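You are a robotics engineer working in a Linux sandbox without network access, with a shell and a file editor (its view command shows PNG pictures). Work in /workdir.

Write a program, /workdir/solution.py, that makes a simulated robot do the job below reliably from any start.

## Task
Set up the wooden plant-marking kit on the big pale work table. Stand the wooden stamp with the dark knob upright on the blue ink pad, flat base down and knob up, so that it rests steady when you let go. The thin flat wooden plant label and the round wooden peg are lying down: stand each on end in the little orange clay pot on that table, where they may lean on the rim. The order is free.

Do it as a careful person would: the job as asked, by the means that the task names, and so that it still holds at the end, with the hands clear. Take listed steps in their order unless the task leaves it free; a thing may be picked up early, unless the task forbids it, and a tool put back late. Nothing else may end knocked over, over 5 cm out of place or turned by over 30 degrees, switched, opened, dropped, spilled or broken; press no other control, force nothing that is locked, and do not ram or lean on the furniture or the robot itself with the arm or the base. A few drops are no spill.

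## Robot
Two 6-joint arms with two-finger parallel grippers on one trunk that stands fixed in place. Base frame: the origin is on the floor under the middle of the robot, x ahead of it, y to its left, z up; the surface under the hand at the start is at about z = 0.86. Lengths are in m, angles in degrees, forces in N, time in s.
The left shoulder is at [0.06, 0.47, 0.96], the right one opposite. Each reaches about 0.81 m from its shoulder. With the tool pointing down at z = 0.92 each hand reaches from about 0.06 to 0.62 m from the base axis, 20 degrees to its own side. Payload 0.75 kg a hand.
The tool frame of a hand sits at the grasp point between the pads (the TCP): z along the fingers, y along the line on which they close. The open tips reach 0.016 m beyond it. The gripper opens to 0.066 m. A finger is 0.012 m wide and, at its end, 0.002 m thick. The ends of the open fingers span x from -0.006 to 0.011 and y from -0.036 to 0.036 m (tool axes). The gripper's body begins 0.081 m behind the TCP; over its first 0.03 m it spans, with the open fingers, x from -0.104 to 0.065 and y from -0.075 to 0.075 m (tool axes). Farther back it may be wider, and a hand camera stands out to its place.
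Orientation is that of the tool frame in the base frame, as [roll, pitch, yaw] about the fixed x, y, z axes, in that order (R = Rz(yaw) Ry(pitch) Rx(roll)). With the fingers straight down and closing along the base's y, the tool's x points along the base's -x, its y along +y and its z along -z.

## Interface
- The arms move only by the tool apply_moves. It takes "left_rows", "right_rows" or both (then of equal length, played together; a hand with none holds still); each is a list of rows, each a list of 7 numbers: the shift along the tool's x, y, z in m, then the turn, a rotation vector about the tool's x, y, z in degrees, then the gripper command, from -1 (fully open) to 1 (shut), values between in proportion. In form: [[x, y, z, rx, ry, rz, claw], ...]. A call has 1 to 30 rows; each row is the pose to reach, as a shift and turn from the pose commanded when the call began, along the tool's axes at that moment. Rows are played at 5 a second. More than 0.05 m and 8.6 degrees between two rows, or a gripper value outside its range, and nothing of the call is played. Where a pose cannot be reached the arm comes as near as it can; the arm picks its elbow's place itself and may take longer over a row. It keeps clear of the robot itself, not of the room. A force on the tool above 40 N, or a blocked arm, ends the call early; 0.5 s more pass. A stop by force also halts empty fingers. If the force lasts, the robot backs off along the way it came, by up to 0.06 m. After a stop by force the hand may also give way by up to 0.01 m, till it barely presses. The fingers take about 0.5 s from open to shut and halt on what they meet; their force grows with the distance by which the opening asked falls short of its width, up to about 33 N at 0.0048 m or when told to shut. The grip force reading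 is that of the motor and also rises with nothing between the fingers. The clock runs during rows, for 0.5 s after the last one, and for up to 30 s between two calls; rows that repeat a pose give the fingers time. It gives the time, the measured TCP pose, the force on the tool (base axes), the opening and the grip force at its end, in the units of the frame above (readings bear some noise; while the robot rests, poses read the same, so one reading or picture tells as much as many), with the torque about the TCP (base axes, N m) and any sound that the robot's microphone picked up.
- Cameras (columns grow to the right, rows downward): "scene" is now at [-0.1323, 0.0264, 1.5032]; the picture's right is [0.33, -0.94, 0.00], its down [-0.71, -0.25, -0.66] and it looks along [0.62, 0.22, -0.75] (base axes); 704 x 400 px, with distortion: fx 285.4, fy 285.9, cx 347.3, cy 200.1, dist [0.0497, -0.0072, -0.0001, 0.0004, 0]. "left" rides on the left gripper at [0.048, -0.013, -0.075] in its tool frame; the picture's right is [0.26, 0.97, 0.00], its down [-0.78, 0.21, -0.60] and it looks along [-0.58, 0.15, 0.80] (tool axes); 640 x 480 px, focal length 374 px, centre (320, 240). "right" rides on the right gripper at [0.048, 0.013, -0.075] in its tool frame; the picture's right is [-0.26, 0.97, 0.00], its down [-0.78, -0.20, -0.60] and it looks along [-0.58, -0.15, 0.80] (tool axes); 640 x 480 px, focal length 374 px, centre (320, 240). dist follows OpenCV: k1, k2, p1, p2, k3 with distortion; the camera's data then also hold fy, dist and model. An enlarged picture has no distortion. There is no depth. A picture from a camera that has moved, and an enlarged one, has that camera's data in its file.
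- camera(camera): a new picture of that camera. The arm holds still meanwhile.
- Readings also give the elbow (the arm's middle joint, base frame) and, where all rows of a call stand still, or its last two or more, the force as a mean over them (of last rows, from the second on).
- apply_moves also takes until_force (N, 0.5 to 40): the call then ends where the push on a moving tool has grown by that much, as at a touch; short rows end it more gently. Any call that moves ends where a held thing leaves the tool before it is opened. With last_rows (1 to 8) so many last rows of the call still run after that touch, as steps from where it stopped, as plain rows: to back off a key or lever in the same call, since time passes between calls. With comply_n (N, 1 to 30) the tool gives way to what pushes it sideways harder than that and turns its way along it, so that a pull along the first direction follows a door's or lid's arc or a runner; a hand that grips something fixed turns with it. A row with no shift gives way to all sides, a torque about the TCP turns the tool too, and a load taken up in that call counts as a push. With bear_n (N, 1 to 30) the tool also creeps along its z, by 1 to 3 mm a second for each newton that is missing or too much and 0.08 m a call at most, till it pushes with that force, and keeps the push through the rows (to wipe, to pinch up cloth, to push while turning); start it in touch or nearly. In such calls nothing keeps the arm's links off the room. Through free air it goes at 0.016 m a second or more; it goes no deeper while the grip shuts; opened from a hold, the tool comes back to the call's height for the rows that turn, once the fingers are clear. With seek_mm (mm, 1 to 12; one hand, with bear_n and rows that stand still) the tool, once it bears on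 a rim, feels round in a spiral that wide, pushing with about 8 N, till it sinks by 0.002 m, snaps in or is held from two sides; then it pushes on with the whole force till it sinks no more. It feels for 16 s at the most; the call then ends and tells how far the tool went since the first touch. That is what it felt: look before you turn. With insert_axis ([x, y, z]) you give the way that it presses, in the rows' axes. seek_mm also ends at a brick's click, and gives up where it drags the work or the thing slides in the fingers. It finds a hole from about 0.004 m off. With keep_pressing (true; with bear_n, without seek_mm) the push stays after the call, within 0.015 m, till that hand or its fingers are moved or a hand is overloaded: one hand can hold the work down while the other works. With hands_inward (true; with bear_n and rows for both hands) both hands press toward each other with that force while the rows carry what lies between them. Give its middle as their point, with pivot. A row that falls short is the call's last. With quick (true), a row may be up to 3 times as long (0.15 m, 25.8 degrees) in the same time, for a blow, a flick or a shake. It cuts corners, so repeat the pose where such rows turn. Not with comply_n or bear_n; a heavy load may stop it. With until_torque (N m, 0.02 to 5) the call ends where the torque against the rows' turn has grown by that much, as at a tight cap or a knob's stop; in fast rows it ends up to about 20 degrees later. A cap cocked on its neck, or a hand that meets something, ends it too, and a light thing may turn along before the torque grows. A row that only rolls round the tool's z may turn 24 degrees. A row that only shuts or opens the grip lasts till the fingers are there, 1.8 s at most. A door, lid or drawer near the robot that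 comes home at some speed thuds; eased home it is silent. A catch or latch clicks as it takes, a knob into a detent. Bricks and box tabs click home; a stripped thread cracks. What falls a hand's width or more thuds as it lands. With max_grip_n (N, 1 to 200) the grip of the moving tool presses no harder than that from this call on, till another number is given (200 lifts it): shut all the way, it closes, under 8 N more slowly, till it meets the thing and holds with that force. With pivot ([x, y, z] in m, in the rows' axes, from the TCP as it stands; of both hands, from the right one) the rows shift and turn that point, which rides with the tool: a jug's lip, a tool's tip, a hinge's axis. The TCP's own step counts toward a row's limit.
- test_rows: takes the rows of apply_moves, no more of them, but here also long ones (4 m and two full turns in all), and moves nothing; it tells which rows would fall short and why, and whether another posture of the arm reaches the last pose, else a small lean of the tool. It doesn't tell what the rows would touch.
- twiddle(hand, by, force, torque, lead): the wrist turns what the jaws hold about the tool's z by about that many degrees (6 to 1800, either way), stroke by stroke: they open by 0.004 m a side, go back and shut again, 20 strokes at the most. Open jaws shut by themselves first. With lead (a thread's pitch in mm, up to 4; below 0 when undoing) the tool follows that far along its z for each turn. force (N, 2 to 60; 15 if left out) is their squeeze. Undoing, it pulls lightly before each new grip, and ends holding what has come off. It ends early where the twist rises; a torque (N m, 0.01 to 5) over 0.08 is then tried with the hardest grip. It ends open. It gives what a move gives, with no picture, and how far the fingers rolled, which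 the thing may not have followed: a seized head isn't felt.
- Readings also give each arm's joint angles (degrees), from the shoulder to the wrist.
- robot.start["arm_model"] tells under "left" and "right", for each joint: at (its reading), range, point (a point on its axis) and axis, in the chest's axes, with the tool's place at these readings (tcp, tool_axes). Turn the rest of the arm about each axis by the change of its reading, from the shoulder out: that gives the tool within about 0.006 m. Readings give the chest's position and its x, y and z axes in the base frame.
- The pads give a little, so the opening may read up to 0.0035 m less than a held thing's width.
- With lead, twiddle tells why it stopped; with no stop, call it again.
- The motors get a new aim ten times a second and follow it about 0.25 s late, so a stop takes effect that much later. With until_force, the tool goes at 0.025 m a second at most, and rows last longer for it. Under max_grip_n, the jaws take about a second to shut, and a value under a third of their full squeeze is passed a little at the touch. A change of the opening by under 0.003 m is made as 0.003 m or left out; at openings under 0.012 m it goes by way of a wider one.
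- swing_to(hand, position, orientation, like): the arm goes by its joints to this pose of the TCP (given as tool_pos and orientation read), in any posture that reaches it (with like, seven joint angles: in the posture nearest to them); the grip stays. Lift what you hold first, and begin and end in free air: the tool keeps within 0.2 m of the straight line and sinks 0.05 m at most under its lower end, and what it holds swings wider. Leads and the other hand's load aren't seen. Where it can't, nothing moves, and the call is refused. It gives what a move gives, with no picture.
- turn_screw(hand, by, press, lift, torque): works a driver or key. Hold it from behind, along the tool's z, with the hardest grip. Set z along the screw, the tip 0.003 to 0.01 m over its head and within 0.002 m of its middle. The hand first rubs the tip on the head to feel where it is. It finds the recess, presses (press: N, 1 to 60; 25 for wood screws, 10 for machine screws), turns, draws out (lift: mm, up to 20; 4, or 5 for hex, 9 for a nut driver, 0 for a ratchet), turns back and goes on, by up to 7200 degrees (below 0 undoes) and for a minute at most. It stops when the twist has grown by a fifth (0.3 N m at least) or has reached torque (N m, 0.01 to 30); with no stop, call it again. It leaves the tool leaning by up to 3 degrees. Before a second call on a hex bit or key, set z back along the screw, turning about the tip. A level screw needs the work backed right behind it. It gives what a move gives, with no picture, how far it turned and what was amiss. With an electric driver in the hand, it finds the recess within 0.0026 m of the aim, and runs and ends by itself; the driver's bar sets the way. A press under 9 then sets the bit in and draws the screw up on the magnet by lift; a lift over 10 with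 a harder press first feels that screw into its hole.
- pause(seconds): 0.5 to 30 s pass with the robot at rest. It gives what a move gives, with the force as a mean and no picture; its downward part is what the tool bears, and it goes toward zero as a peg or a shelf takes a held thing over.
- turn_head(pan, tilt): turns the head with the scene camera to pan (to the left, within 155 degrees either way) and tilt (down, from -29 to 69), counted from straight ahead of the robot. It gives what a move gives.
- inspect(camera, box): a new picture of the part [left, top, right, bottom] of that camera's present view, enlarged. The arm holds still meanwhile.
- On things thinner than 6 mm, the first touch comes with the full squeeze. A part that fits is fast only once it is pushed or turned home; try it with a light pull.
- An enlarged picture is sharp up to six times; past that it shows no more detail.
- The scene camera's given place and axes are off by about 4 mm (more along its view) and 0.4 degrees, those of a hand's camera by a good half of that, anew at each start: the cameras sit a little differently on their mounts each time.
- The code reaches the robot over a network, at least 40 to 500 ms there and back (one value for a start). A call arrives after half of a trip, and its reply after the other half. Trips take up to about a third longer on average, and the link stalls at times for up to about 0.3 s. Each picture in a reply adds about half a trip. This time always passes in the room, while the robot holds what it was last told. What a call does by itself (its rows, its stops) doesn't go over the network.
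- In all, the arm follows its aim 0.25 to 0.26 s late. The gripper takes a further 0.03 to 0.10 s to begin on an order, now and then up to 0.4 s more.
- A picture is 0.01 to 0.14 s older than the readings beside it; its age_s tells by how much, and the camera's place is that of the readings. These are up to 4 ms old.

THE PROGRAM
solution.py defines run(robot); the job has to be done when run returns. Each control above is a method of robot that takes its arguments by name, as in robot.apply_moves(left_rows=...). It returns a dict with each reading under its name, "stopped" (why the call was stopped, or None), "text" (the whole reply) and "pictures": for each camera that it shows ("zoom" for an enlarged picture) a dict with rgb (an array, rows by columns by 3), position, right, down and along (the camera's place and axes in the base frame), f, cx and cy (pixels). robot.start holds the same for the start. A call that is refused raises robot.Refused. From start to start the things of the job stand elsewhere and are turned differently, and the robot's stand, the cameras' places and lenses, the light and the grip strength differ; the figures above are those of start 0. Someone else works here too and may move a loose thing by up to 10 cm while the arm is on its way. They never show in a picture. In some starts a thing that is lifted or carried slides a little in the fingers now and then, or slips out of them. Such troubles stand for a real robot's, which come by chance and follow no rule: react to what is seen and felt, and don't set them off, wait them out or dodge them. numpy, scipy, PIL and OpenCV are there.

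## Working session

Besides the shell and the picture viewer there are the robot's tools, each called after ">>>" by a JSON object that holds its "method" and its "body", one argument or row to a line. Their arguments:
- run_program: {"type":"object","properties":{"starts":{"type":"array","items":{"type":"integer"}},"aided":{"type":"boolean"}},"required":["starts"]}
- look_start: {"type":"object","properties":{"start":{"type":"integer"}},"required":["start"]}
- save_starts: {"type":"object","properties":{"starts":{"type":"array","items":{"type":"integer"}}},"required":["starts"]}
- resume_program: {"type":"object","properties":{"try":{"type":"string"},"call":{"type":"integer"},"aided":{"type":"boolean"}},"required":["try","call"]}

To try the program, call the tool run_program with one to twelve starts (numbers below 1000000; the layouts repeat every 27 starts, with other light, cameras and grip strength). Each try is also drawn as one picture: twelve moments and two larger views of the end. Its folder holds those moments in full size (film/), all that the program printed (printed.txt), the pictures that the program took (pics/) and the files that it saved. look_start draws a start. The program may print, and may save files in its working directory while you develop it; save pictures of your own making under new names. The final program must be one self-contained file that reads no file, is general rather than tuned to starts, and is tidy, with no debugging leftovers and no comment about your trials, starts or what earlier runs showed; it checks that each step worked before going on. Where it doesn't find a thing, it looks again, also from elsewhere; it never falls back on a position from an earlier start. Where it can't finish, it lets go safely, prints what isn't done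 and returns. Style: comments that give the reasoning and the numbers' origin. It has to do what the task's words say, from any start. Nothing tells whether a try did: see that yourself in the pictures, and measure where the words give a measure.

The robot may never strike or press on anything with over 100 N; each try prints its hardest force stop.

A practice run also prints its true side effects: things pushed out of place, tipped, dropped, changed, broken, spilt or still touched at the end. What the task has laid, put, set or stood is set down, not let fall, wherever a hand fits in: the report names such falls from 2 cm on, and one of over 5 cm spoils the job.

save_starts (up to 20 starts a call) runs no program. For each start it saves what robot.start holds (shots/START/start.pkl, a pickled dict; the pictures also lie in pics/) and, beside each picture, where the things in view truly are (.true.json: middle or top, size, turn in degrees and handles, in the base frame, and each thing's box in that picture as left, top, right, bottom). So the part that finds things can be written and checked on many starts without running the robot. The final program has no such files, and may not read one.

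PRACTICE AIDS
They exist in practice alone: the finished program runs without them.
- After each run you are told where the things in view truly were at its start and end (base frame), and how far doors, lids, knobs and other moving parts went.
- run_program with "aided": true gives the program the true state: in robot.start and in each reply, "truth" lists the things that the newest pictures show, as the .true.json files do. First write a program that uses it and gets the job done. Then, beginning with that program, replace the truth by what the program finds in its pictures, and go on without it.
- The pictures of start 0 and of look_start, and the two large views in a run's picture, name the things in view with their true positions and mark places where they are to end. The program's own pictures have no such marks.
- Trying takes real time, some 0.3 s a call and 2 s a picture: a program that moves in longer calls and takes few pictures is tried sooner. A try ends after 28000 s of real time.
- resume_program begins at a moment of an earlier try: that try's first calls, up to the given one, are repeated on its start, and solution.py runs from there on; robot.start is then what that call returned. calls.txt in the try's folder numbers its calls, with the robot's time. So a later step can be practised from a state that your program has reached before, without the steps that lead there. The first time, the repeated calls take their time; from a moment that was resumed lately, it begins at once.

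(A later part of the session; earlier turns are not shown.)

```bash
cd /workdir && cat src/a_geom.py src/b_arm.py
```

```text
"""Set up the plant-marking kit: the stamp onto the ink pad, the peg and the label into the pot.

The head camera surveys the table and fixes the frame that all work is done in. Each arm is
matched to that frame by its hand camera, because its motors misread the hand by several degrees.
One thing at a time is planned, picked, carried and set down; then the table is surveyed anew,
so whatever was moved or has slipped is simply found where it now is and done again.
Lengths are in m and angles in degrees; a pose is a 4 x 4 matrix in the base frame.
"""
from collections import namedtuple
from contextlib import suppress
from itertools import combinations

import cv2
import numpy as np
from scipy.ndimage import binary_closing, label as number_blobs, map_coordinates
from scipy.sparse.csgraph import dijkstra
from scipy.spatial.transform import Rotation

TABLE = 0.86  # height of the table top, from the robot's description
X, Y, Z = range(3)


class Setback(Exception):
    """A step did not work as planned; the table has to be looked at again."""


# ---------------------------------------------------------------------------------- poses

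def turn(axis, angle):
    """Poses turned about X, Y or Z, for an angle or an array of them."""
    a = np.radians(angle)
    i, j = (axis + 1) % 3, (axis + 2) % 3
    pose = np.tile(np.eye(4), np.shape(a) + (1, 1))
    pose[..., i, i] = pose[..., j, j] = np.cos(a)
    pose[..., j, i], pose[..., i, j] = np.sin(a), -np.sin(a)
    return pose


def shift(x=0.0, y=0.0, z=0.0):
    """Poses shifted by numbers or arrays."""
    offset = np.stack(np.broadcast_arrays(x, y, z), -1)
    pose = np.tile(np.eye(4), offset.shape[:-1] + (1, 1))
    pose[..., :3, 3] = offset
    return pose


def pointing(heading, tilt):
    """The tool tilted from straight down toward a heading, its fingers closing level."""
    return turn(Z, heading) @ turn(Y, 180 - np.asarray(tilt))


def twisted(twist, pivot):
    """The motion that turns by twist[:3] (radians) about a pivot and shifts by twist[3:]."""
    pose = np.eye(4)
    pose[:3, :3] = Rotation.from_rotvec(twist[:3]).as_matrix()
    pose[:3, 3] = pivot - pose[:3, :3] @ pivot + twist[3:]
    return pose


def camera_pose(shot):
    pose = shift(*shot["position"])
    pose[:3, :3] = np.column_stack([shot["right"], shot["down"], shot["along"]])
    return pose


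def place(pose):
    return pose[..., :3, 3]


def carry(pose, points):
    """Points given in a pose's frame, in the frame outside it."""
    return points @ np.swapaxes(pose[..., :3, :3], -1, -2) + place(pose)[..., None, :]


def step_between(a, b):
    """Shift and rotation vector from pose a to pose b, along a's axes."""
    step = np.linalg.inv(a) @ b
    return place(step), Rotation.from_matrix(step[:3, :3]).as_rotvec(degrees=True)


def blend(a, b, share):
    offset, rotation = step_between(a, b)
    return a @ twisted(np.r_[np.radians(rotation), offset] * share, np.zeros(3))


def grid(*axes):
    """All combinations of the given values, one flat array for each."""
    return [m.ravel() for m in np.meshgrid(*axes, indexing="ij")]


def ramp(value, zero, one):
    return np.clip((value - zero) / (one - zero), 0, 1)


def bearing(direction):
    return np.degrees(np.arctan2(direction[Y], direction[X]))


def norm(vectors):
    return np.linalg.norm(vectors, axis=-1)


# --------------------------------------------------------------------------------- the kit

Part = namedtuple("Part", "colour round points")  # a convex piece of a thing


def block(colour, length, width, low, high):
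    return Part(colour, False, np.column_stack(
        grid([-length / 2, length / 2], [-width / 2, width / 2], [low, high])))


def lathed(colour, *profile):
    """A round piece through the given (radius, height) pairs."""
    a = np.linspace(0, 2 * np.pi, 20, endpoint=False)
    return Part(colour, True, np.vstack(
        [np.c_[r * np.cos(a), r * np.sin(a), np.full(20, z)] for r, z in profile]))


# Sizes are those of the outlines in enlarged pictures. Each thing's frame has its origin in the
# middle of its foot and z up through it, as it is to stand in the end.
SHAPES = {
    "pad": [block("blue", 0.085, 0.056, 0, 0.011), block("blue", 0.077, 0.052, 0.011, 0.015)],
    "pot": [lathed("clay", (0.025, 0), (0.033, 0.054)),
            lathed("clay", (0.0366, 0.054), (0.037, 0.068))],
    "stamp": [block("varnish", 0.0495, 0.022, 0, 0.018),
              lathed("knob", (0.007, 0.018), (0.006, 0.042)),
              lathed("knob", (0.006, 0.042), (0.0138, 0.056), (0.0115, 0.072)),
              # A sticker on one side has the table's own colour, so it counts for nothing.
              Part(None, False, np.column_stack(grid([-0.021, 0.021], [-0.011], [0, 0.016])))],
    "peg": [lathed("wood", (0.0045, 0), (0.0065, 0.003), (0.0065, 0.082), (0.0045, 0.085)),
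            lathed("wood", (0.004, 0.0864), (0.0066, 0.0893), (0.0074, 0.0926),
                   (0.0066, 0.0959), (0.002, 0.1))],
    "label": [block("pale", 0.004, 0.018, 0, 0.12)],
    # No part of the kit: a mill's crank handle, from its free end.
    "handle": [lathed("wood", (0.006, 0), (0.012, 0.015), (0.0125, 0.035), (0.007, 0.076))],
}
HEIGHT = {kind: max(part.points[:, Z].max() for part in parts) for kind, parts in SHAPES.items()}
KIT = ("pad", "pot", "stamp", "peg", "label")
WIDTH = {"stamp": 0.0276, "peg": 0.013, "label": 0.018}  # between the fingers
KNOB = 0.056  # height of the knob's widest ring
POT_FLOOR, POT_MOUTH_RADIUS = 0.007, 0.031
STICKS = ("peg", "label")
GOAL = {"stamp": "pad", "peg": "pot", "label": "pot"}


class Thing:
    def __init__(self, kind, pose):
        self.kind, self.pose = kind, pose

    def at(self, height):
        """The point of its axis at that height over its foot."""
        return place(self.pose) + height * self.pose[:3, Z]

    @property
    def middle(self):
        return self.at(HEIGHT[self.kind] / 2)

    @property
    def lean(self):
        return np.degrees(np.arccos(np.clip(self.pose[2, Z], -1, 1)))

    @property
    def lowest(self):
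        return min(carry(self.pose, part.points)[:, Z].min() for part in SHAPES[self.kind])

    @property
    def standing(self):
        """On one end or the other, leaning by 50 degrees at most."""
        return abs(self.lean - 90) > 40

    def moved(self, motion):
        return Thing(self.kind, motion @ self.pose)

    def reversed(self):
        """The same place taken up with the ends swapped."""
        return Thing(self.kind, self.pose @ shift(z=HEIGHT[self.kind]) @ turn(X, 180))

    def parts(self):
        """Its pieces as they show: deep in the pot a stick has the clay's colour, so is cut off."""
        parts = [part._replace(points=carry(self.pose, part.points)) for part in SHAPES[self.kind]]
        if self.kind in STICKS and self.standing:
            for _, _, points in parts:
                points += np.maximum(TABLE + 0.05 - points[:, Z:], 0) * self.pose[:3, Z] / self.pose[Z, Z]
        return parts

    def solids(self):
        return [Solid(self.pose, part.points.min(0), part.points.max(0), part.round)
                for part in SHAPES[self.kind] if part.colour]


class Solid:
    """A box, or a cylinder along its frame's z, for the arm to keep clear of."""

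    def __init__(self, pose, low, high, is_round=False):
        low, high = np.array(low), np.array(high)
        self.inward = np.linalg.inv(pose @ shift(*(low + high) / 2))
        self.half, self.round = (high - low) / 2, is_round

    def distance(self, points):
        local = np.abs(points @ self.inward[:3, :3].T + place(self.inward))
        x, y, z = np.moveaxis(local - self.half, -1, 0)
        if self.round:
            x = y = np.hypot(local[..., X], local[..., Y]) - self.half[X]
        outside = np.maximum(x, 0) ** 2 + np.maximum(z, 0) ** 2
        if not self.round:
            outside += np.maximum(y, 0) ** 2
        return np.sqrt(outside) + np.minimum(np.maximum(np.maximum(x, y), z), 0)


# --------------------------------------------------------------------------------- one arm

# Link lengths from robot.start["arm_model"]; the six moving joints from the shoulder out.
ELBOW_AHEAD, UPPER_ARM, FOREARM, HAND = 0.06, 0.3, 0.3, 0.2
# Joint ranges in use: inside the true ones by what calibration may add, and off the straight
# elbow and the straight wrist, where a small step of the tool swings the joints wide.
JOINT_LOW = np.array([-60, -70, 26, -160, 20, -162])
JOINT_HIGH = np.array([170, 66, 145, 160, 119, 162])
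OPEN = 0.066
TIP = np.array([0.0025, 0, 0.016])  # middle of the fingertips' edge in the tool frame
TIP_HALF_WIDTH = 0.005

# Balls (x, y, z, radius; mm, tool frame) that cover the hand as the head camera shows it.
FINGER_BALLS = np.array([(2.5, 1, 10, 6), (1, 3, -3, 11), (7, 6, -20, 11), (-7, 6, -20, 11),
                         (13, 9, -40, 13), (-13, 9, -40, 13), (11, 12, -62, 16),
                         (-11, 12, -62, 16)]) / 1000
BODY_BALLS = np.array([(4, y, -89, 27) for y in (-55, -20, 20, 55)]  # rail
                      + [(53, -11, -83, 18), (53, 11, -83, 18)]  # camera, on either hand
                      + [(-12, 0, -118, 36), (-58, 0, -117, 30), (-88, 0, -117, 35)]  # motor, mount
                      + [(0, 0, -160, 38), (0, 0, -200, 42)]) / 1000  # wrist
FOREARM_BALLS = np.array([(0, 0, z, 0.04) for z in np.linspace(0, 0.25, 6)])


def link_frames(sign, joints):
    """Poses of the forearm and of the tool; sign is -1 for the left arm, 1 for the right."""
    q = np.moveaxis(joints, -1, 0)
    forearm = (shift(0.06, -0.47 * sign, 0.96) @ turn(Z, sign * q[0]) @ turn(Y, q[1])
               @ shift(ELBOW_AHEAD, 0, UPPER_ARM) @ turn(Y, q[2]))
    tool = (forearm @ turn(Z, sign * q[3]) @ shift(z=FOREARM) @ turn(Y, q[4])
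            @ turn(Z, sign * q[5]) @ shift(z=HAND))
    return forearm, tool


def solve_joints(sign, pose):
    """Elbow-up joints for tool poses. Out of reach, the elbow comes out straight."""
    x, y, z = np.moveaxis(place(pose) - HAND * pose[..., :3, Z] - [0.06, -0.47 * sign, 0.96], -1, 0)
    heading, out = np.degrees(np.arctan2(y, x)), np.hypot(x, y)
    span, upper = np.hypot(out, z), np.hypot(ELBOW_AHEAD, UPPER_ARM)

    def corner(beside, opposite):
        cosine = (beside ** 2 + span ** 2 - opposite ** 2) / (2 * beside * span)
        return np.degrees(np.arccos(np.clip(cosine, -1, 1)))

    slope = np.degrees(np.arctan2(out, z))
    shoulder = slope - corner(upper, FOREARM) - np.degrees(np.arctan2(ELBOW_AHEAD, UPPER_ARM))
    forearm = slope + corner(FOREARM, upper)
    m = turn(Y, -forearm) @ turn(Z, -heading) @ pose
    return np.stack([sign * heading, shoulder, forearm - shoulder,
                     sign * np.degrees(np.arctan2(m[..., 1, 2], m[..., 0, 2])),
                     np.degrees(np.arccos(np.clip(m[..., 2, 2], -1, 1))),
                     sign * np.degrees(np.arctan2(m[..., 2, 1], -m[..., 2, 0]))], -1)


class Arm:
    """An arm that knows how wrong its readings are and how far its soft joints trail."""

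    def __init__(self, robot, side):
        self.robot, self.side = robot, side
        self.sign = -1 if side == "left" else 1
        # The error is told as six joint offsets and a shift of the shoulder, with their
        # covariance: the hand is off by up to 7 degrees, mostly in the wrist's two rolls...
        self.error = np.zeros(9)
        self.doubt = np.diag(np.array([0.7, 1.1, 1.0, 3.3, 1.7, 2.7, 0.007, 0.007, 0.007]) ** 2)
        # ...yet in a usual working posture by only some millimetres at the fingertips...
        tips = self.sensitivity(np.array([40.0, 15, 65, 0, 100, 0]))[3:]
        self.learn(tips, np.zeros(3), np.eye(3) * 0.004 ** 2)
        # ...to which the head camera's own error adds (4 mm and 0.4 degrees at 0.8 m).
        self.doubt[6:, 6:] += np.diag([0.008, 0.007, 0.003]) ** 2
        # How far each joint's command has to lead it, going down (row 0) and up (row 1).
        # These are a little under what joint friction takes; every free move refines them.
        self.lead = np.array([[-0.1, -1.1, -0.7, -0.2, -0.3, -0.3], [0.1, 0.5, 0.3, 0.2, 0.3, 0.3]])
        self.rising = np.zeros(6, int)
        self.claw = -1.0
        self.held = None  # the thing in the fingers, in the tool frame
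        self.rested = None  # that thing as it lay or stood before it was lifted
        self.note(robot.start)
        self.aim = self.read_pose
        self.mount = np.linalg.inv(self.read_pose) @ camera_pose(robot.start["pictures"][side])

    def note(self, reply):
        self.read_pose = shift(*reply[f"{self.side}_tool_pos"])
        self.read_pose[:3, :3] = Rotation.from_euler(
            "xyz", reply[f"{self.side}_orientation"], degrees=True).as_matrix()
        self.opening = reply[f"{self.side}_opening"]

    # Where the arm truly is.

    @property
    def joints(self):
        return solve_joints(self.sign, self.read_pose) + self.error[:6]

    @property
    def pose(self):
        return self.pose_at(self.joints)

    def pose_at(self, joints):
        return shift(*self.error[6:]) @ link_frames(self.sign, joints)[1]

    def joints_for(self, pose):
        return solve_joints(self.sign, shift(*-self.error[6:]) @ pose)

    def sensitivity(self, joints):
        """The tool's twist about the TCP for a unit of each of the nine errors."""
        small = 0.01
        pose, nudged = self.pose_at(joints), self.pose_at(joints + small * np.eye(6))
        spin = Rotation.from_matrix(nudged[:, :3, :3] @ pose[:3, :3].T).as_rotvec()
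        return np.c_[np.c_[spin, place(nudged) - place(pose)].T / small, np.eye(6)[:, 3:]]

    def learn(self, rows, surprise, noise):
        """Kalman step: rows @ error was measured that much beyond what was believed."""
        gain = self.doubt @ rows.T @ np.linalg.inv(rows @ self.doubt @ rows.T + noise)
        self.error = self.error + gain @ surprise
        self.doubt = self.doubt - gain @ rows @ self.doubt

    def balls(self, joints, opening, held=None):
        """Centres and radii of the balls round the arm: first the body's, then the fingers',
        then those of a held thing."""
        finger = FINGER_BALLS + [0, opening / 2, 0, 0]
        hand = [BODY_BALLS, finger, finger * [1, -1, 1, 1]] + ([cover(held)] if held else [])
        hand = np.vstack(hand)
        forearm, tool = link_frames(self.sign, joints)
        centres = [carry(forearm, FOREARM_BALLS[:, :3]), carry(tool, hand[:, :3])]
        return np.concatenate(centres, -2) + self.error[6:], np.r_[FOREARM_BALLS[:, 3], hand[:, 3]]

    # Moving.

    def play(self, aims, **options):
        """Command a chain of tool poses, cut into rows and calls that the robot accepts."""
        chain = [self.aim]
        for aim in aims:
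            offset, rotation = step_between(chain[-1], aim)
            count = int(max(norm(offset) / 0.045, norm(rotation) / 8)) + 1
            chain += [blend(chain[-1], aim, (k + 1) / count) for k in range(count)]
        for first in range(1, len(chain), 22):  # 22 rows stay under half a turn
            rows = [[*map(float, np.r_[step_between(self.aim, aim)]), self.claw]
                    for aim in chain[first:first + 22]]
            reply = self.robot.apply_moves(**{f"{self.side}_rows": rows}, **options)
            self.aim = chain[first:first + 22][-1]
            self.note(reply)
            offset, rotation = step_between(self.aim, self.read_pose)
            # Friction alone leaves a stretched arm up to 45 mm behind its aim.
            short = any("out of reach" in name for name in reply) or norm(offset) > 0.07
            if reply["stopped"] or short or norm(rotation) > 12:
                self.halt(reply)
                raise Setback(f"the {self.side} arm was stopped ({reply['stopped'] or 'short'})")

    def halt(self, reply):
        """Aim at where the tool is, so that rows count from a known pose again."""
        self.aim = self.read_pose
        if not reply["stopped"]:  # a stop by force has done that already
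            self.note(self.robot.swing_to(hand=self.side, position=reply[f"{self.side}_tool_pos"],
                                          orientation=reply[f"{self.side}_orientation"]))

    def follow(self, path, free=True):
        """Go through a path of true joints, leading each joint by its friction."""
        began, reached, aims = self.joints, self.joints, []
        for joints in path:
            moving = np.abs(joints - reached) > 0.08  # less is lost in the readings' rounding
            self.rising = np.where(moving, joints > reached, self.rising)
            reached = np.where(moving, joints, reached)
            command = joints - self.error[:6] + self.lead[self.rising, range(6)]
            aims.append(link_frames(self.sign, command)[1])
        # The error drifts with posture: by about this much over a swing of 60 degrees.
        drift = np.array([0.1, 0.1, 0.1, 0.25, 0.25, 0.25, 0.0015, 0.0015, 0.0015])
        self.doubt = self.doubt + np.diag(drift ** 2) * np.abs(path[-1] - began).max() / 60
        self.play(aims)
        if free:
            self.lead[self.rising, range(6)] += np.clip(path[-1] - self.joints, -1, 1)
            self.lead = np.clip(self.lead, -4, 4)

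    def line(self, pose, pace=0.012, free=True):
        """A straight move at so many metres a row."""
        here = self.pose
        offset, rotation = step_between(here, pose)
        count = int(max(norm(offset) / pace, norm(rotation) / 4)) + 1
        poses = [blend(here, pose, (k + 1) / count) for k in range(count)]
        self.follow(self.joints_for(np.array(poses)), free)

    def settle(self, pose, within=0.0015):
        """A straight move, repeated while the soft joints leave the tool short of the pose."""
        for _ in range(4):
            offset, rotation = step_between(self.pose, pose)
            if norm(offset) < within and norm(rotation) < 1:
                break
            self.line(pose)

    def above(self, pose, height):
        """The pose from which the shoulder alone lowers the tool by that height into this one."""
        joints = self.joints_for(pose)
        joints[1] += height / self.sensitivity(joints)[5, 1]
        return self.pose_at(joints)

    def lower(self, pose, beyond):
        """Feel down to the pose, or that far beyond it, and tell whether the hand was stopped.

        The shoulder is level with the work, so it alone moves the hand nearly straight down, and
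        no joint has to turn back through its friction. Friction also drowns light forces, so
        touch is told from the hand staying behind: 4 mm is under 10 N, and is taken off again.
        """
        step, behind = 0.003, 0
        command = solve_joints(self.sign, self.aim)
        command[1] = max(command[1], solve_joints(self.sign, self.read_pose)[1])
        self.rising[1] = True
        height = place(self.pose)[Z] - place(pose)[Z]
        while height > step / 2 - beyond:
            command[1] -= step / self.sensitivity(self.joints)[5, 1]
            self.play([link_frames(self.sign, command)[1]])
            sunk = height - (place(self.pose)[Z] - place(pose)[Z])
            height -= sunk
            behind = 0 if sunk > 0.7 * step else behind + step - sunk
            # Friction makes the hand hang back by up to 7 mm too, but seldom stops it dead.
            if behind > (0.004 if height < 0.004 and sunk < 0.0004 else 0.011):
                self.play([shift(z=behind) @ self.aim])
                return True
        return False

    def grip(self, opening):
        self.claw = float(np.clip(1 - 2 * opening / OPEN, -1, 1))
        self.play([self.aim] * 3)


def cover(thing):
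    """Balls (x, y, z, radius) that cover a stick or the stamp."""
    if thing.kind == "stamp":
        balls = [(x, 0, 0.013, 0.015) for x in (-0.015, 0, 0.015)]
        balls += [(0, 0, 0.036, 0.008), (0, 0, KNOB + 0.002, 0.015)]
    elif thing.kind == "label":
        balls = [(0, y, z, 0.004) for y in (-0.006, 0.006) for z in np.linspace(0.003, 0.117, 10)]
    else:
        balls = [(0, 0, z, 0.007) for z in np.linspace(0.006, 0.094, 9)]
    balls = np.array(balls)
    return np.c_[carry(thing.pose, balls[:, :3]), balls[:, 3]]
```

```bash
cd /workdir && cat src/c_plan.py
```

```text
# -------------------------------------------------------------------------------- planning

BODY_COUNT = len(FOREARM_BALLS) + len(BODY_BALLS)
HOVER = 0.045  # over a grasp, and back from a thing that was let go
LAST = 0.01  # the last bit over a goal, which is gone straight down by feel
CARRY_IN = {"stamp": 0.03, "peg": 0.075, "label": 0.075}  # the way before it, for sticks from over the rim
APPROACH = {"stamp": OPEN, "peg": 0.04, "label": 0.044}  # leaves 13 mm or more on each side
RELEASE = {"stamp": 0.046, "peg": 0.03, "label": 0.034}
# The robot's own plate and the turrets that its arms stand on.
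ROBOT_SOLIDS = [Solid(shift(), (-0.3, -0.65, 0.7), (0.17, 0.65, 0.84))] + [
    Solid(shift(0.06, y), (-0.075, -0.075, 0.8), (0.075, 0.075, 1.02), True) for y in (-0.47, 0.47)]

SIDES = np.arange(0, 360, 30)  # round the pot, where a stick may lean

# Where a thing is to go: its base, the solids round that, the head camera's place,
# and a cost for each of the SIDES.
Site = namedtuple("Site", "base solids eye side_costs")
# A plan that is not direct only puts the thing down somewhere handier.
Plan = namedtuple("Plan", "cost arm grasp direct goal_costs")
TOO_TIGHT = 20  # a pose that costs more would push something aside
DETOUR = 8  # only one direct plan in a hundred costs more


def gaps(solids, centres, radii):
    """Each ball's distance from the nearest solid."""
    return np.min([solid.distance(centres) for solid in solids], 0) - radii


def clearance(arm, joints, solids, opening, held=None, at_work=False):
    """The arm's least distance from the solids and the table, which fingers at work may touch."""
    centres, radii = arm.balls(joints, opening, held)
    over_table = centres[..., Z] - radii - TABLE
    if at_work:
        over_table = over_table[..., :BODY_COUNT]
    return np.minimum(gaps(solids + ROBOT_SOLIDS, centres, radii).min(-1), over_table.min(-1))


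def crowding(gap):
    """A cost that starts at a gap of 25 mm and is steep under the hand's 5 mm of doubt."""
    return 3 * ramp(gap, 0.025, 0) ** 2 + 400 * np.maximum(0.005 - gap, 0)


def strain(joints):
    """A cost for joints near the ends of their ranges, and infinite beyond."""
    room = np.minimum(joints - JOINT_LOW, JOINT_HIGH - joints)
    cost = (ramp(room, np.array([10, 10, 20, 40, 20, 25]), 0) ** 2).sum(-1)
    # With the wrist bent right back, the mount on a rolled hand would meet the forearm.
    folded = (joints[..., 4] > 100) & (np.abs(joints[..., 5]) > 120)
    return np.where((room.min(-1) < 0) | folded, np.inf, cost)


def in_view(eye, points, centres, radii):
    """Which points can be seen from the eye past the balls, for each of many postures."""
    rays = points - eye[..., None, :]
    far = norm(rays)[..., None]
    balls = centres - eye[..., None, :]
    along = rays / far @ np.swapaxes(balls, -1, -2)
    beside = (balls ** 2).sum(-1)[..., None, :] - along ** 2
    return ~((beside < radii ** 2) & (along > 0) & (along < far)).any(-1)


def rate(arm, stations, solids, base_cost, watch=None):
    """Cost of passing straight through stations, each a pair of tool poses and an opening.
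    watch is an eye and points that the arm should not hide from it at the first station."""
    joints = np.array([arm.joints_for(poses) for poses, _ in stations])
    cost = base_cost + strain(joints).max(0)
    cost[np.abs(np.diff(joints, axis=0)).max((0, -1), initial=0) > 45] = np.inf  # wrist flips
    # The room is tried only for the likeliest 6000, as it takes most of the time.
    worth = cost < min(np.sort(cost, None)[:6000].max() + 1e-9, 1e3)
    gap = np.min([clearance(arm, q[worth], solids, opening, at_work=True)
                  for q, (_, opening) in zip(joints, stations)], 0, initial=1)
    cost[worth] += crowding(gap)
    if watch:
        cost[worth] += 3 * (~in_view(*watch, *arm.balls(joints[0][worth], stations[0][1]))).mean(-1) ** 2
    cost[~worth] = np.inf
    return cost


def grasps(thing):
    """Tool poses that take the thing, and what speaks against each."""
    if thing.kind == "stamp" and thing.standing:
        heading, tilt = grid(np.arange(0, 360, 7.5), np.arange(0, 71, 10))
        poses = shift(*thing.at(KNOB)) @ pointing(heading, tilt) @ shift(-TIP[X], 0, -0.003)
        return poses, 0.3 * (tilt / 70) ** 2
    # What lies is taken from above, with the fingertips on the table and slanted toward its
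    # foot: the more they slant, the less the hand has to tilt to stand it up.
    # Where there is no other way, a stick is taken askew and the closing fingers swing it round.
    slants = [-10, 0, 10, 20, 28, 35, 42]
    if thing.kind in STICKS:
        slant, roll, skew = grid(slants, [0, 180], [0, -20, 20, -40, 40])
    else:  # the stamp has only one end to be taken by, so may have to be taken against the slant
        slant, roll, skew = grid([-42, -30, -20] + slants, [0, 180], [0])
    poses, costs = [], []
    for way, doubt in ((thing, 0), (thing.reversed(), 1.2))[:1 if thing.kind == "stamp" else 2]:
        # Near the top end, yet behind the peg's ball, which would swivel between the fingers.
        height = {"stamp": KNOB + 0.001, "label": 0.105, "peg": 0.089 if doubt else 0.076}
        point = way.at(height[thing.kind])
        over = min(point[Z] - TABLE, {"stamp": 0.0138, "label": 0.002, "peg": 0.007}[thing.kind])
        beyond = (over - TIP_HALF_WIDTH * np.abs(np.sin(np.radians(slant)))) / np.cos(np.radians(slant))
        # pointing() has the tool's x backward, so half a turn brings the camera to the foot.
        poses.append(shift(*point) @ pointing(bearing(-way.pose[:3, Z]) + skew, slant)
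                     @ turn(Z, 180 - roll) @ shift(z=beyond) @ shift(*-TIP))
        costs.append(doubt + 0.6 * ramp(np.abs(slant), 15, 42) ** 2 + roll / 180 + np.abs(skew) / 8)
    return np.concatenate(poses), np.concatenate(costs)


def in_hand(thing, grasp):
    """The thing in the tool frame once the fingers have lined it up and centred it, held end up."""
    if thing.kind in STICKS:
        tips = place(grasp @ shift(*TIP))
        skew = (bearing(grasp[:3, Y]) - bearing(thing.pose[:3, Z])) % 180 - 90
        thing = thing.moved(shift(*tips) @ turn(Z, skew) @ shift(*-tips))
        if norm(thing.at(0) - tips) < norm(thing.at(HEIGHT[thing.kind]) - tips):
            thing = thing.reversed()
    held = thing.moved(np.linalg.inv(grasp))
    return held.moved(shift(y=-held.at(HEIGHT[thing.kind] * 0.8)[Y]))


def lead_in(kind, tool, distance):
    """The tool that far back on its way to a goal: a stick comes straight down into the pot,
    the stamp along the fingers, which gets it under a crank handle."""
    return shift(z=distance) @ tool if kind in STICKS else tool @ shift(z=-distance)


def goals(kind, site):
    """Poses in which the thing may be let go on or in its base, and what speaks against each."""
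    base = site.base
    if kind == "stamp":
        # The middle of the felt is best; off it only to keep clear of something overhead.
        spin, x, y = grid(np.arange(0, 360, 7.5), [-0.01, 0, 0.01], np.linspace(-0.012, 0.012, 5))
        poses = base.pose @ shift(x, y, HEIGHT["pad"]) @ turn(Z, spin)
        sole = carry(shift(x, y) @ turn(Z, spin), SHAPES["stamp"][0].points)
        spare = (SHAPES["pad"][1].points.max(0) - np.abs(sole))[..., :2].min((1, 2))
        cost = 60 * np.hypot(x, y) + 1.5 * ramp(spare, 0.008, 0) + 800 * np.maximum(-spare, 0)
        heights = [0, LAST]
    else:
        # A lean sends the stick to a chosen side of the rim and leaves the other free. The peg
        # rights itself from up to 7 degrees, so it leans further. At the rim both are 21 mm out.
        side, lean, spin = grid(SIDES, [13, 17, 21] if kind == "peg" else [8, 14, 20], np.arange(0, 360, 15))
        foot = 0.021 - (HEIGHT["pot"] - POT_FLOOR) * np.tan(np.radians(lean))
        poses = (base.pose @ turn(Z, side) @ shift(foot, 0, POT_FLOOR + 0.002) @ turn(Y, lean)
                 @ turn(Z, spin))
        cost = 0.8 * ramp(lean, lean.min(), lean.max()) ** 2 + np.interp(side, SIDES, site.side_costs)
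        if kind == "label":  # it topples over its flat side, whichever way it leans
            cost += 3 * ramp(np.abs(np.cos(np.radians(spin))), 0.85, 0.3)
        heights = np.linspace(0, LAST + CARRY_IN[kind], 5)
    balls = cover(Thing(kind, np.eye(4)))
    gap = np.min([gaps(site.solids, carry(shift(z=up) @ poses, balls[:, :3]), balls[:, 3]).min(-1)
                  for up in heights], 0)
    return poses, cost + crowding(gap)


def rate_goals(arm, kind, tools, site, base_cost):
    """Cost of bringing the tool to these poses, letting go and drawing back. Just before,
    the head camera should see the base, and over the pot the stick as well."""
    marks = SHAPES[site.base.kind][1].points
    if kind in STICKS:
        marks = np.r_[marks[20::4], [(0, 0, z) for z in (0.02, 0.1, 0.13, 0.16)]]
    over = shift(z=LAST) @ tools
    stations = [(lead_in(kind, over, CARRY_IN[kind]), WIDTH[kind]),
                (lead_in(kind, over, CARRY_IN[kind] / 3), WIDTH[kind]),
                (tools, RELEASE[kind]), (tools @ shift(z=-HOVER), RELEASE[kind])]
    return rate(arm, stations, site.solids + site.base.solids(), base_cost,
                (site.eye, carry(site.base.pose, marks)))


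def plan_transfer(arm, thing, site, tries=0):
    """The best grasp for this arm, given that it must also set the thing on or in its base."""
    kind = thing.kind
    poses, cost = grasps(thing)
    cost = rate(arm, [(shift(z=HOVER) @ poses, APPROACH[kind]), (poses, APPROACH[kind])],
                site.solids + site.base.solids(), cost)
    likely = np.argsort(cost)[:max(np.isfinite(cost).sum(), 1)]
    poses, cost = poses[likely], cost[likely]
    holds = [in_hand(thing, pose) for pose in poses]
    for k, (pose, held) in enumerate(zip(poses, holds)):  # swung round, it must not hit anything
        balls = cover(held.moved(pose))
        cost[k] -= 200 * min(gaps(site.solids + site.base.solids(), balls[:, :3], balls[:, 3]).min(), 0)
    ends, end_cost = goals(kind, site)
    tools = ends @ np.linalg.inv([held.pose for held in holds])[:, None]
    swing = np.abs(arm.joints_for(tools) - arm.joints_for(poses)[:, None]).max(-1)
    whole = rate_goals(arm, kind, tools, site, cost[:, None] + end_cost + swing / 200)
    options = np.array([cost, whole.min(1)])
    options[options > TOO_TIGHT] = np.inf
    # With each try a detour gets dearer and chance has more say, so that no mistake repeats itself.
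    options[0] += DETOUR + 4 * tries
    options += min(tries, 3) * np.random.default_rng(tries).random(len(cost))
    direct, best = np.unravel_index(options.argmin(), options.shape)
    return Plan(options.min(), arm, poses[best], bool(direct), whole.min(0))


def sides_taken(plans):
    """What it costs the label, by these plans for it, if the peg leans to each of the SIDES."""
    own = np.min([plan.goal_costs.reshape(len(SIDES), -1).min(1) for plan in plans], 0)
    apart = np.abs((SIDES[:, None] - SIDES + 180) % 360 - 180)
    cost = (np.minimum(own, 50) + 6 * ramp(apart, 170, 0) ** 2).min(1)
    return cost - cost.min()


def plan_goal(arm, site):
    """The best tool pose for letting go of the held thing, as it now sits in the fingers."""
    ends, cost = goals(arm.held.kind, site)
    tools = ends @ np.linalg.inv(arm.held.pose)
    swing = np.abs(arm.joints_for(tools) - arm.joints).max(-1)
    cost = rate_goals(arm, arm.held.kind, tools, site, cost + swing / 100)
    return cost.min(), tools[cost.argmin()]


def joint_line(arm, a, b):
    """Joints from a to b in steps of one row: 3 cm or 5 degrees of the tool at most."""
    poses = arm.pose_at(np.linspace(a, b, 9))
    turns = Rotation.from_matrix(np.swapaxes(poses[:-1, :3, :3], 1, 2) @ poses[1:, :3, :3])
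    rows = 8 * max(norm(np.diff(place(poses), axis=0)).max() / 0.03,
                   np.degrees(turns.magnitude()).max() / 5, np.abs(b - a).max() / 80)
    return np.linspace(a, b, int(rows) + 2)[1:]


def plan_route(arm, goal, solids):
    """A joint path to the goal that keeps clear of everything: the shortest chain through
    random postures, whose links are tested only as they come up."""
    start, rng = arm.joints, np.random.default_rng(0)

    def gap(joints):
        return clearance(arm, joints, solids, max(arm.opening, 0.02), arm.held)

    # Postures between the two ends, some scattered and some just raised or drawn back.
    between = start + (goal - start) * np.clip(rng.uniform(-0.2, 1.2, (500, 1)), 0, 1)
    between += rng.normal(size=(500, 6)) * [6, 6, 6, 20, 15, 20] * (rng.random((500, 1)) > 0.5)
    nodes = arm.joints_for(shift(*rng.uniform([-0.1, -0.04, 0], [0.02, 0.04, 0.14], (500, 3)).T)
                           @ arm.pose_at(between))
    nodes = nodes[np.isfinite(strain(nodes))]
    start_gap, goal_gap = gap(np.array([start, goal]))
    for margin in (0.025, 0.012, 0.004):
        stops = np.vstack([start, goal, nodes[gap(nodes) > margin][:100]])
        length = norm((stops[:, None] - stops) * [1, 1, 1, 0.4, 0.5, 0.3]) + 3
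        for _ in range(250):
            total, before = dijkstra(length, indices=0, return_predecessors=True)
            if np.isinf(total[1]):
                break
            path, b = [], 1
            while b:
                a = before[b]
                fine = np.linspace(stops[a], stops[b], 30)
                tips = place(arm.pose_at(fine))
                # An end may itself be tight; the margin then grows with the distance from it.
                need = np.min([np.full(30, margin),
                               start_gap - 0.002 + norm(tips - place(arm.pose_at(start))) / 5,
                               goal_gap - 0.002 + norm(tips - place(arm.pose_at(goal))) / 5], 0)
                if (gap(fine) < need).any():
                    length[a, b] = length[b, a] = np.inf
                    break
                path, b = [joint_line(arm, stops[a], stops[b])] + path, a
            else:
                return np.vstack(path)
    raise Setback(f"the {arm.side} arm finds no clear way")
```

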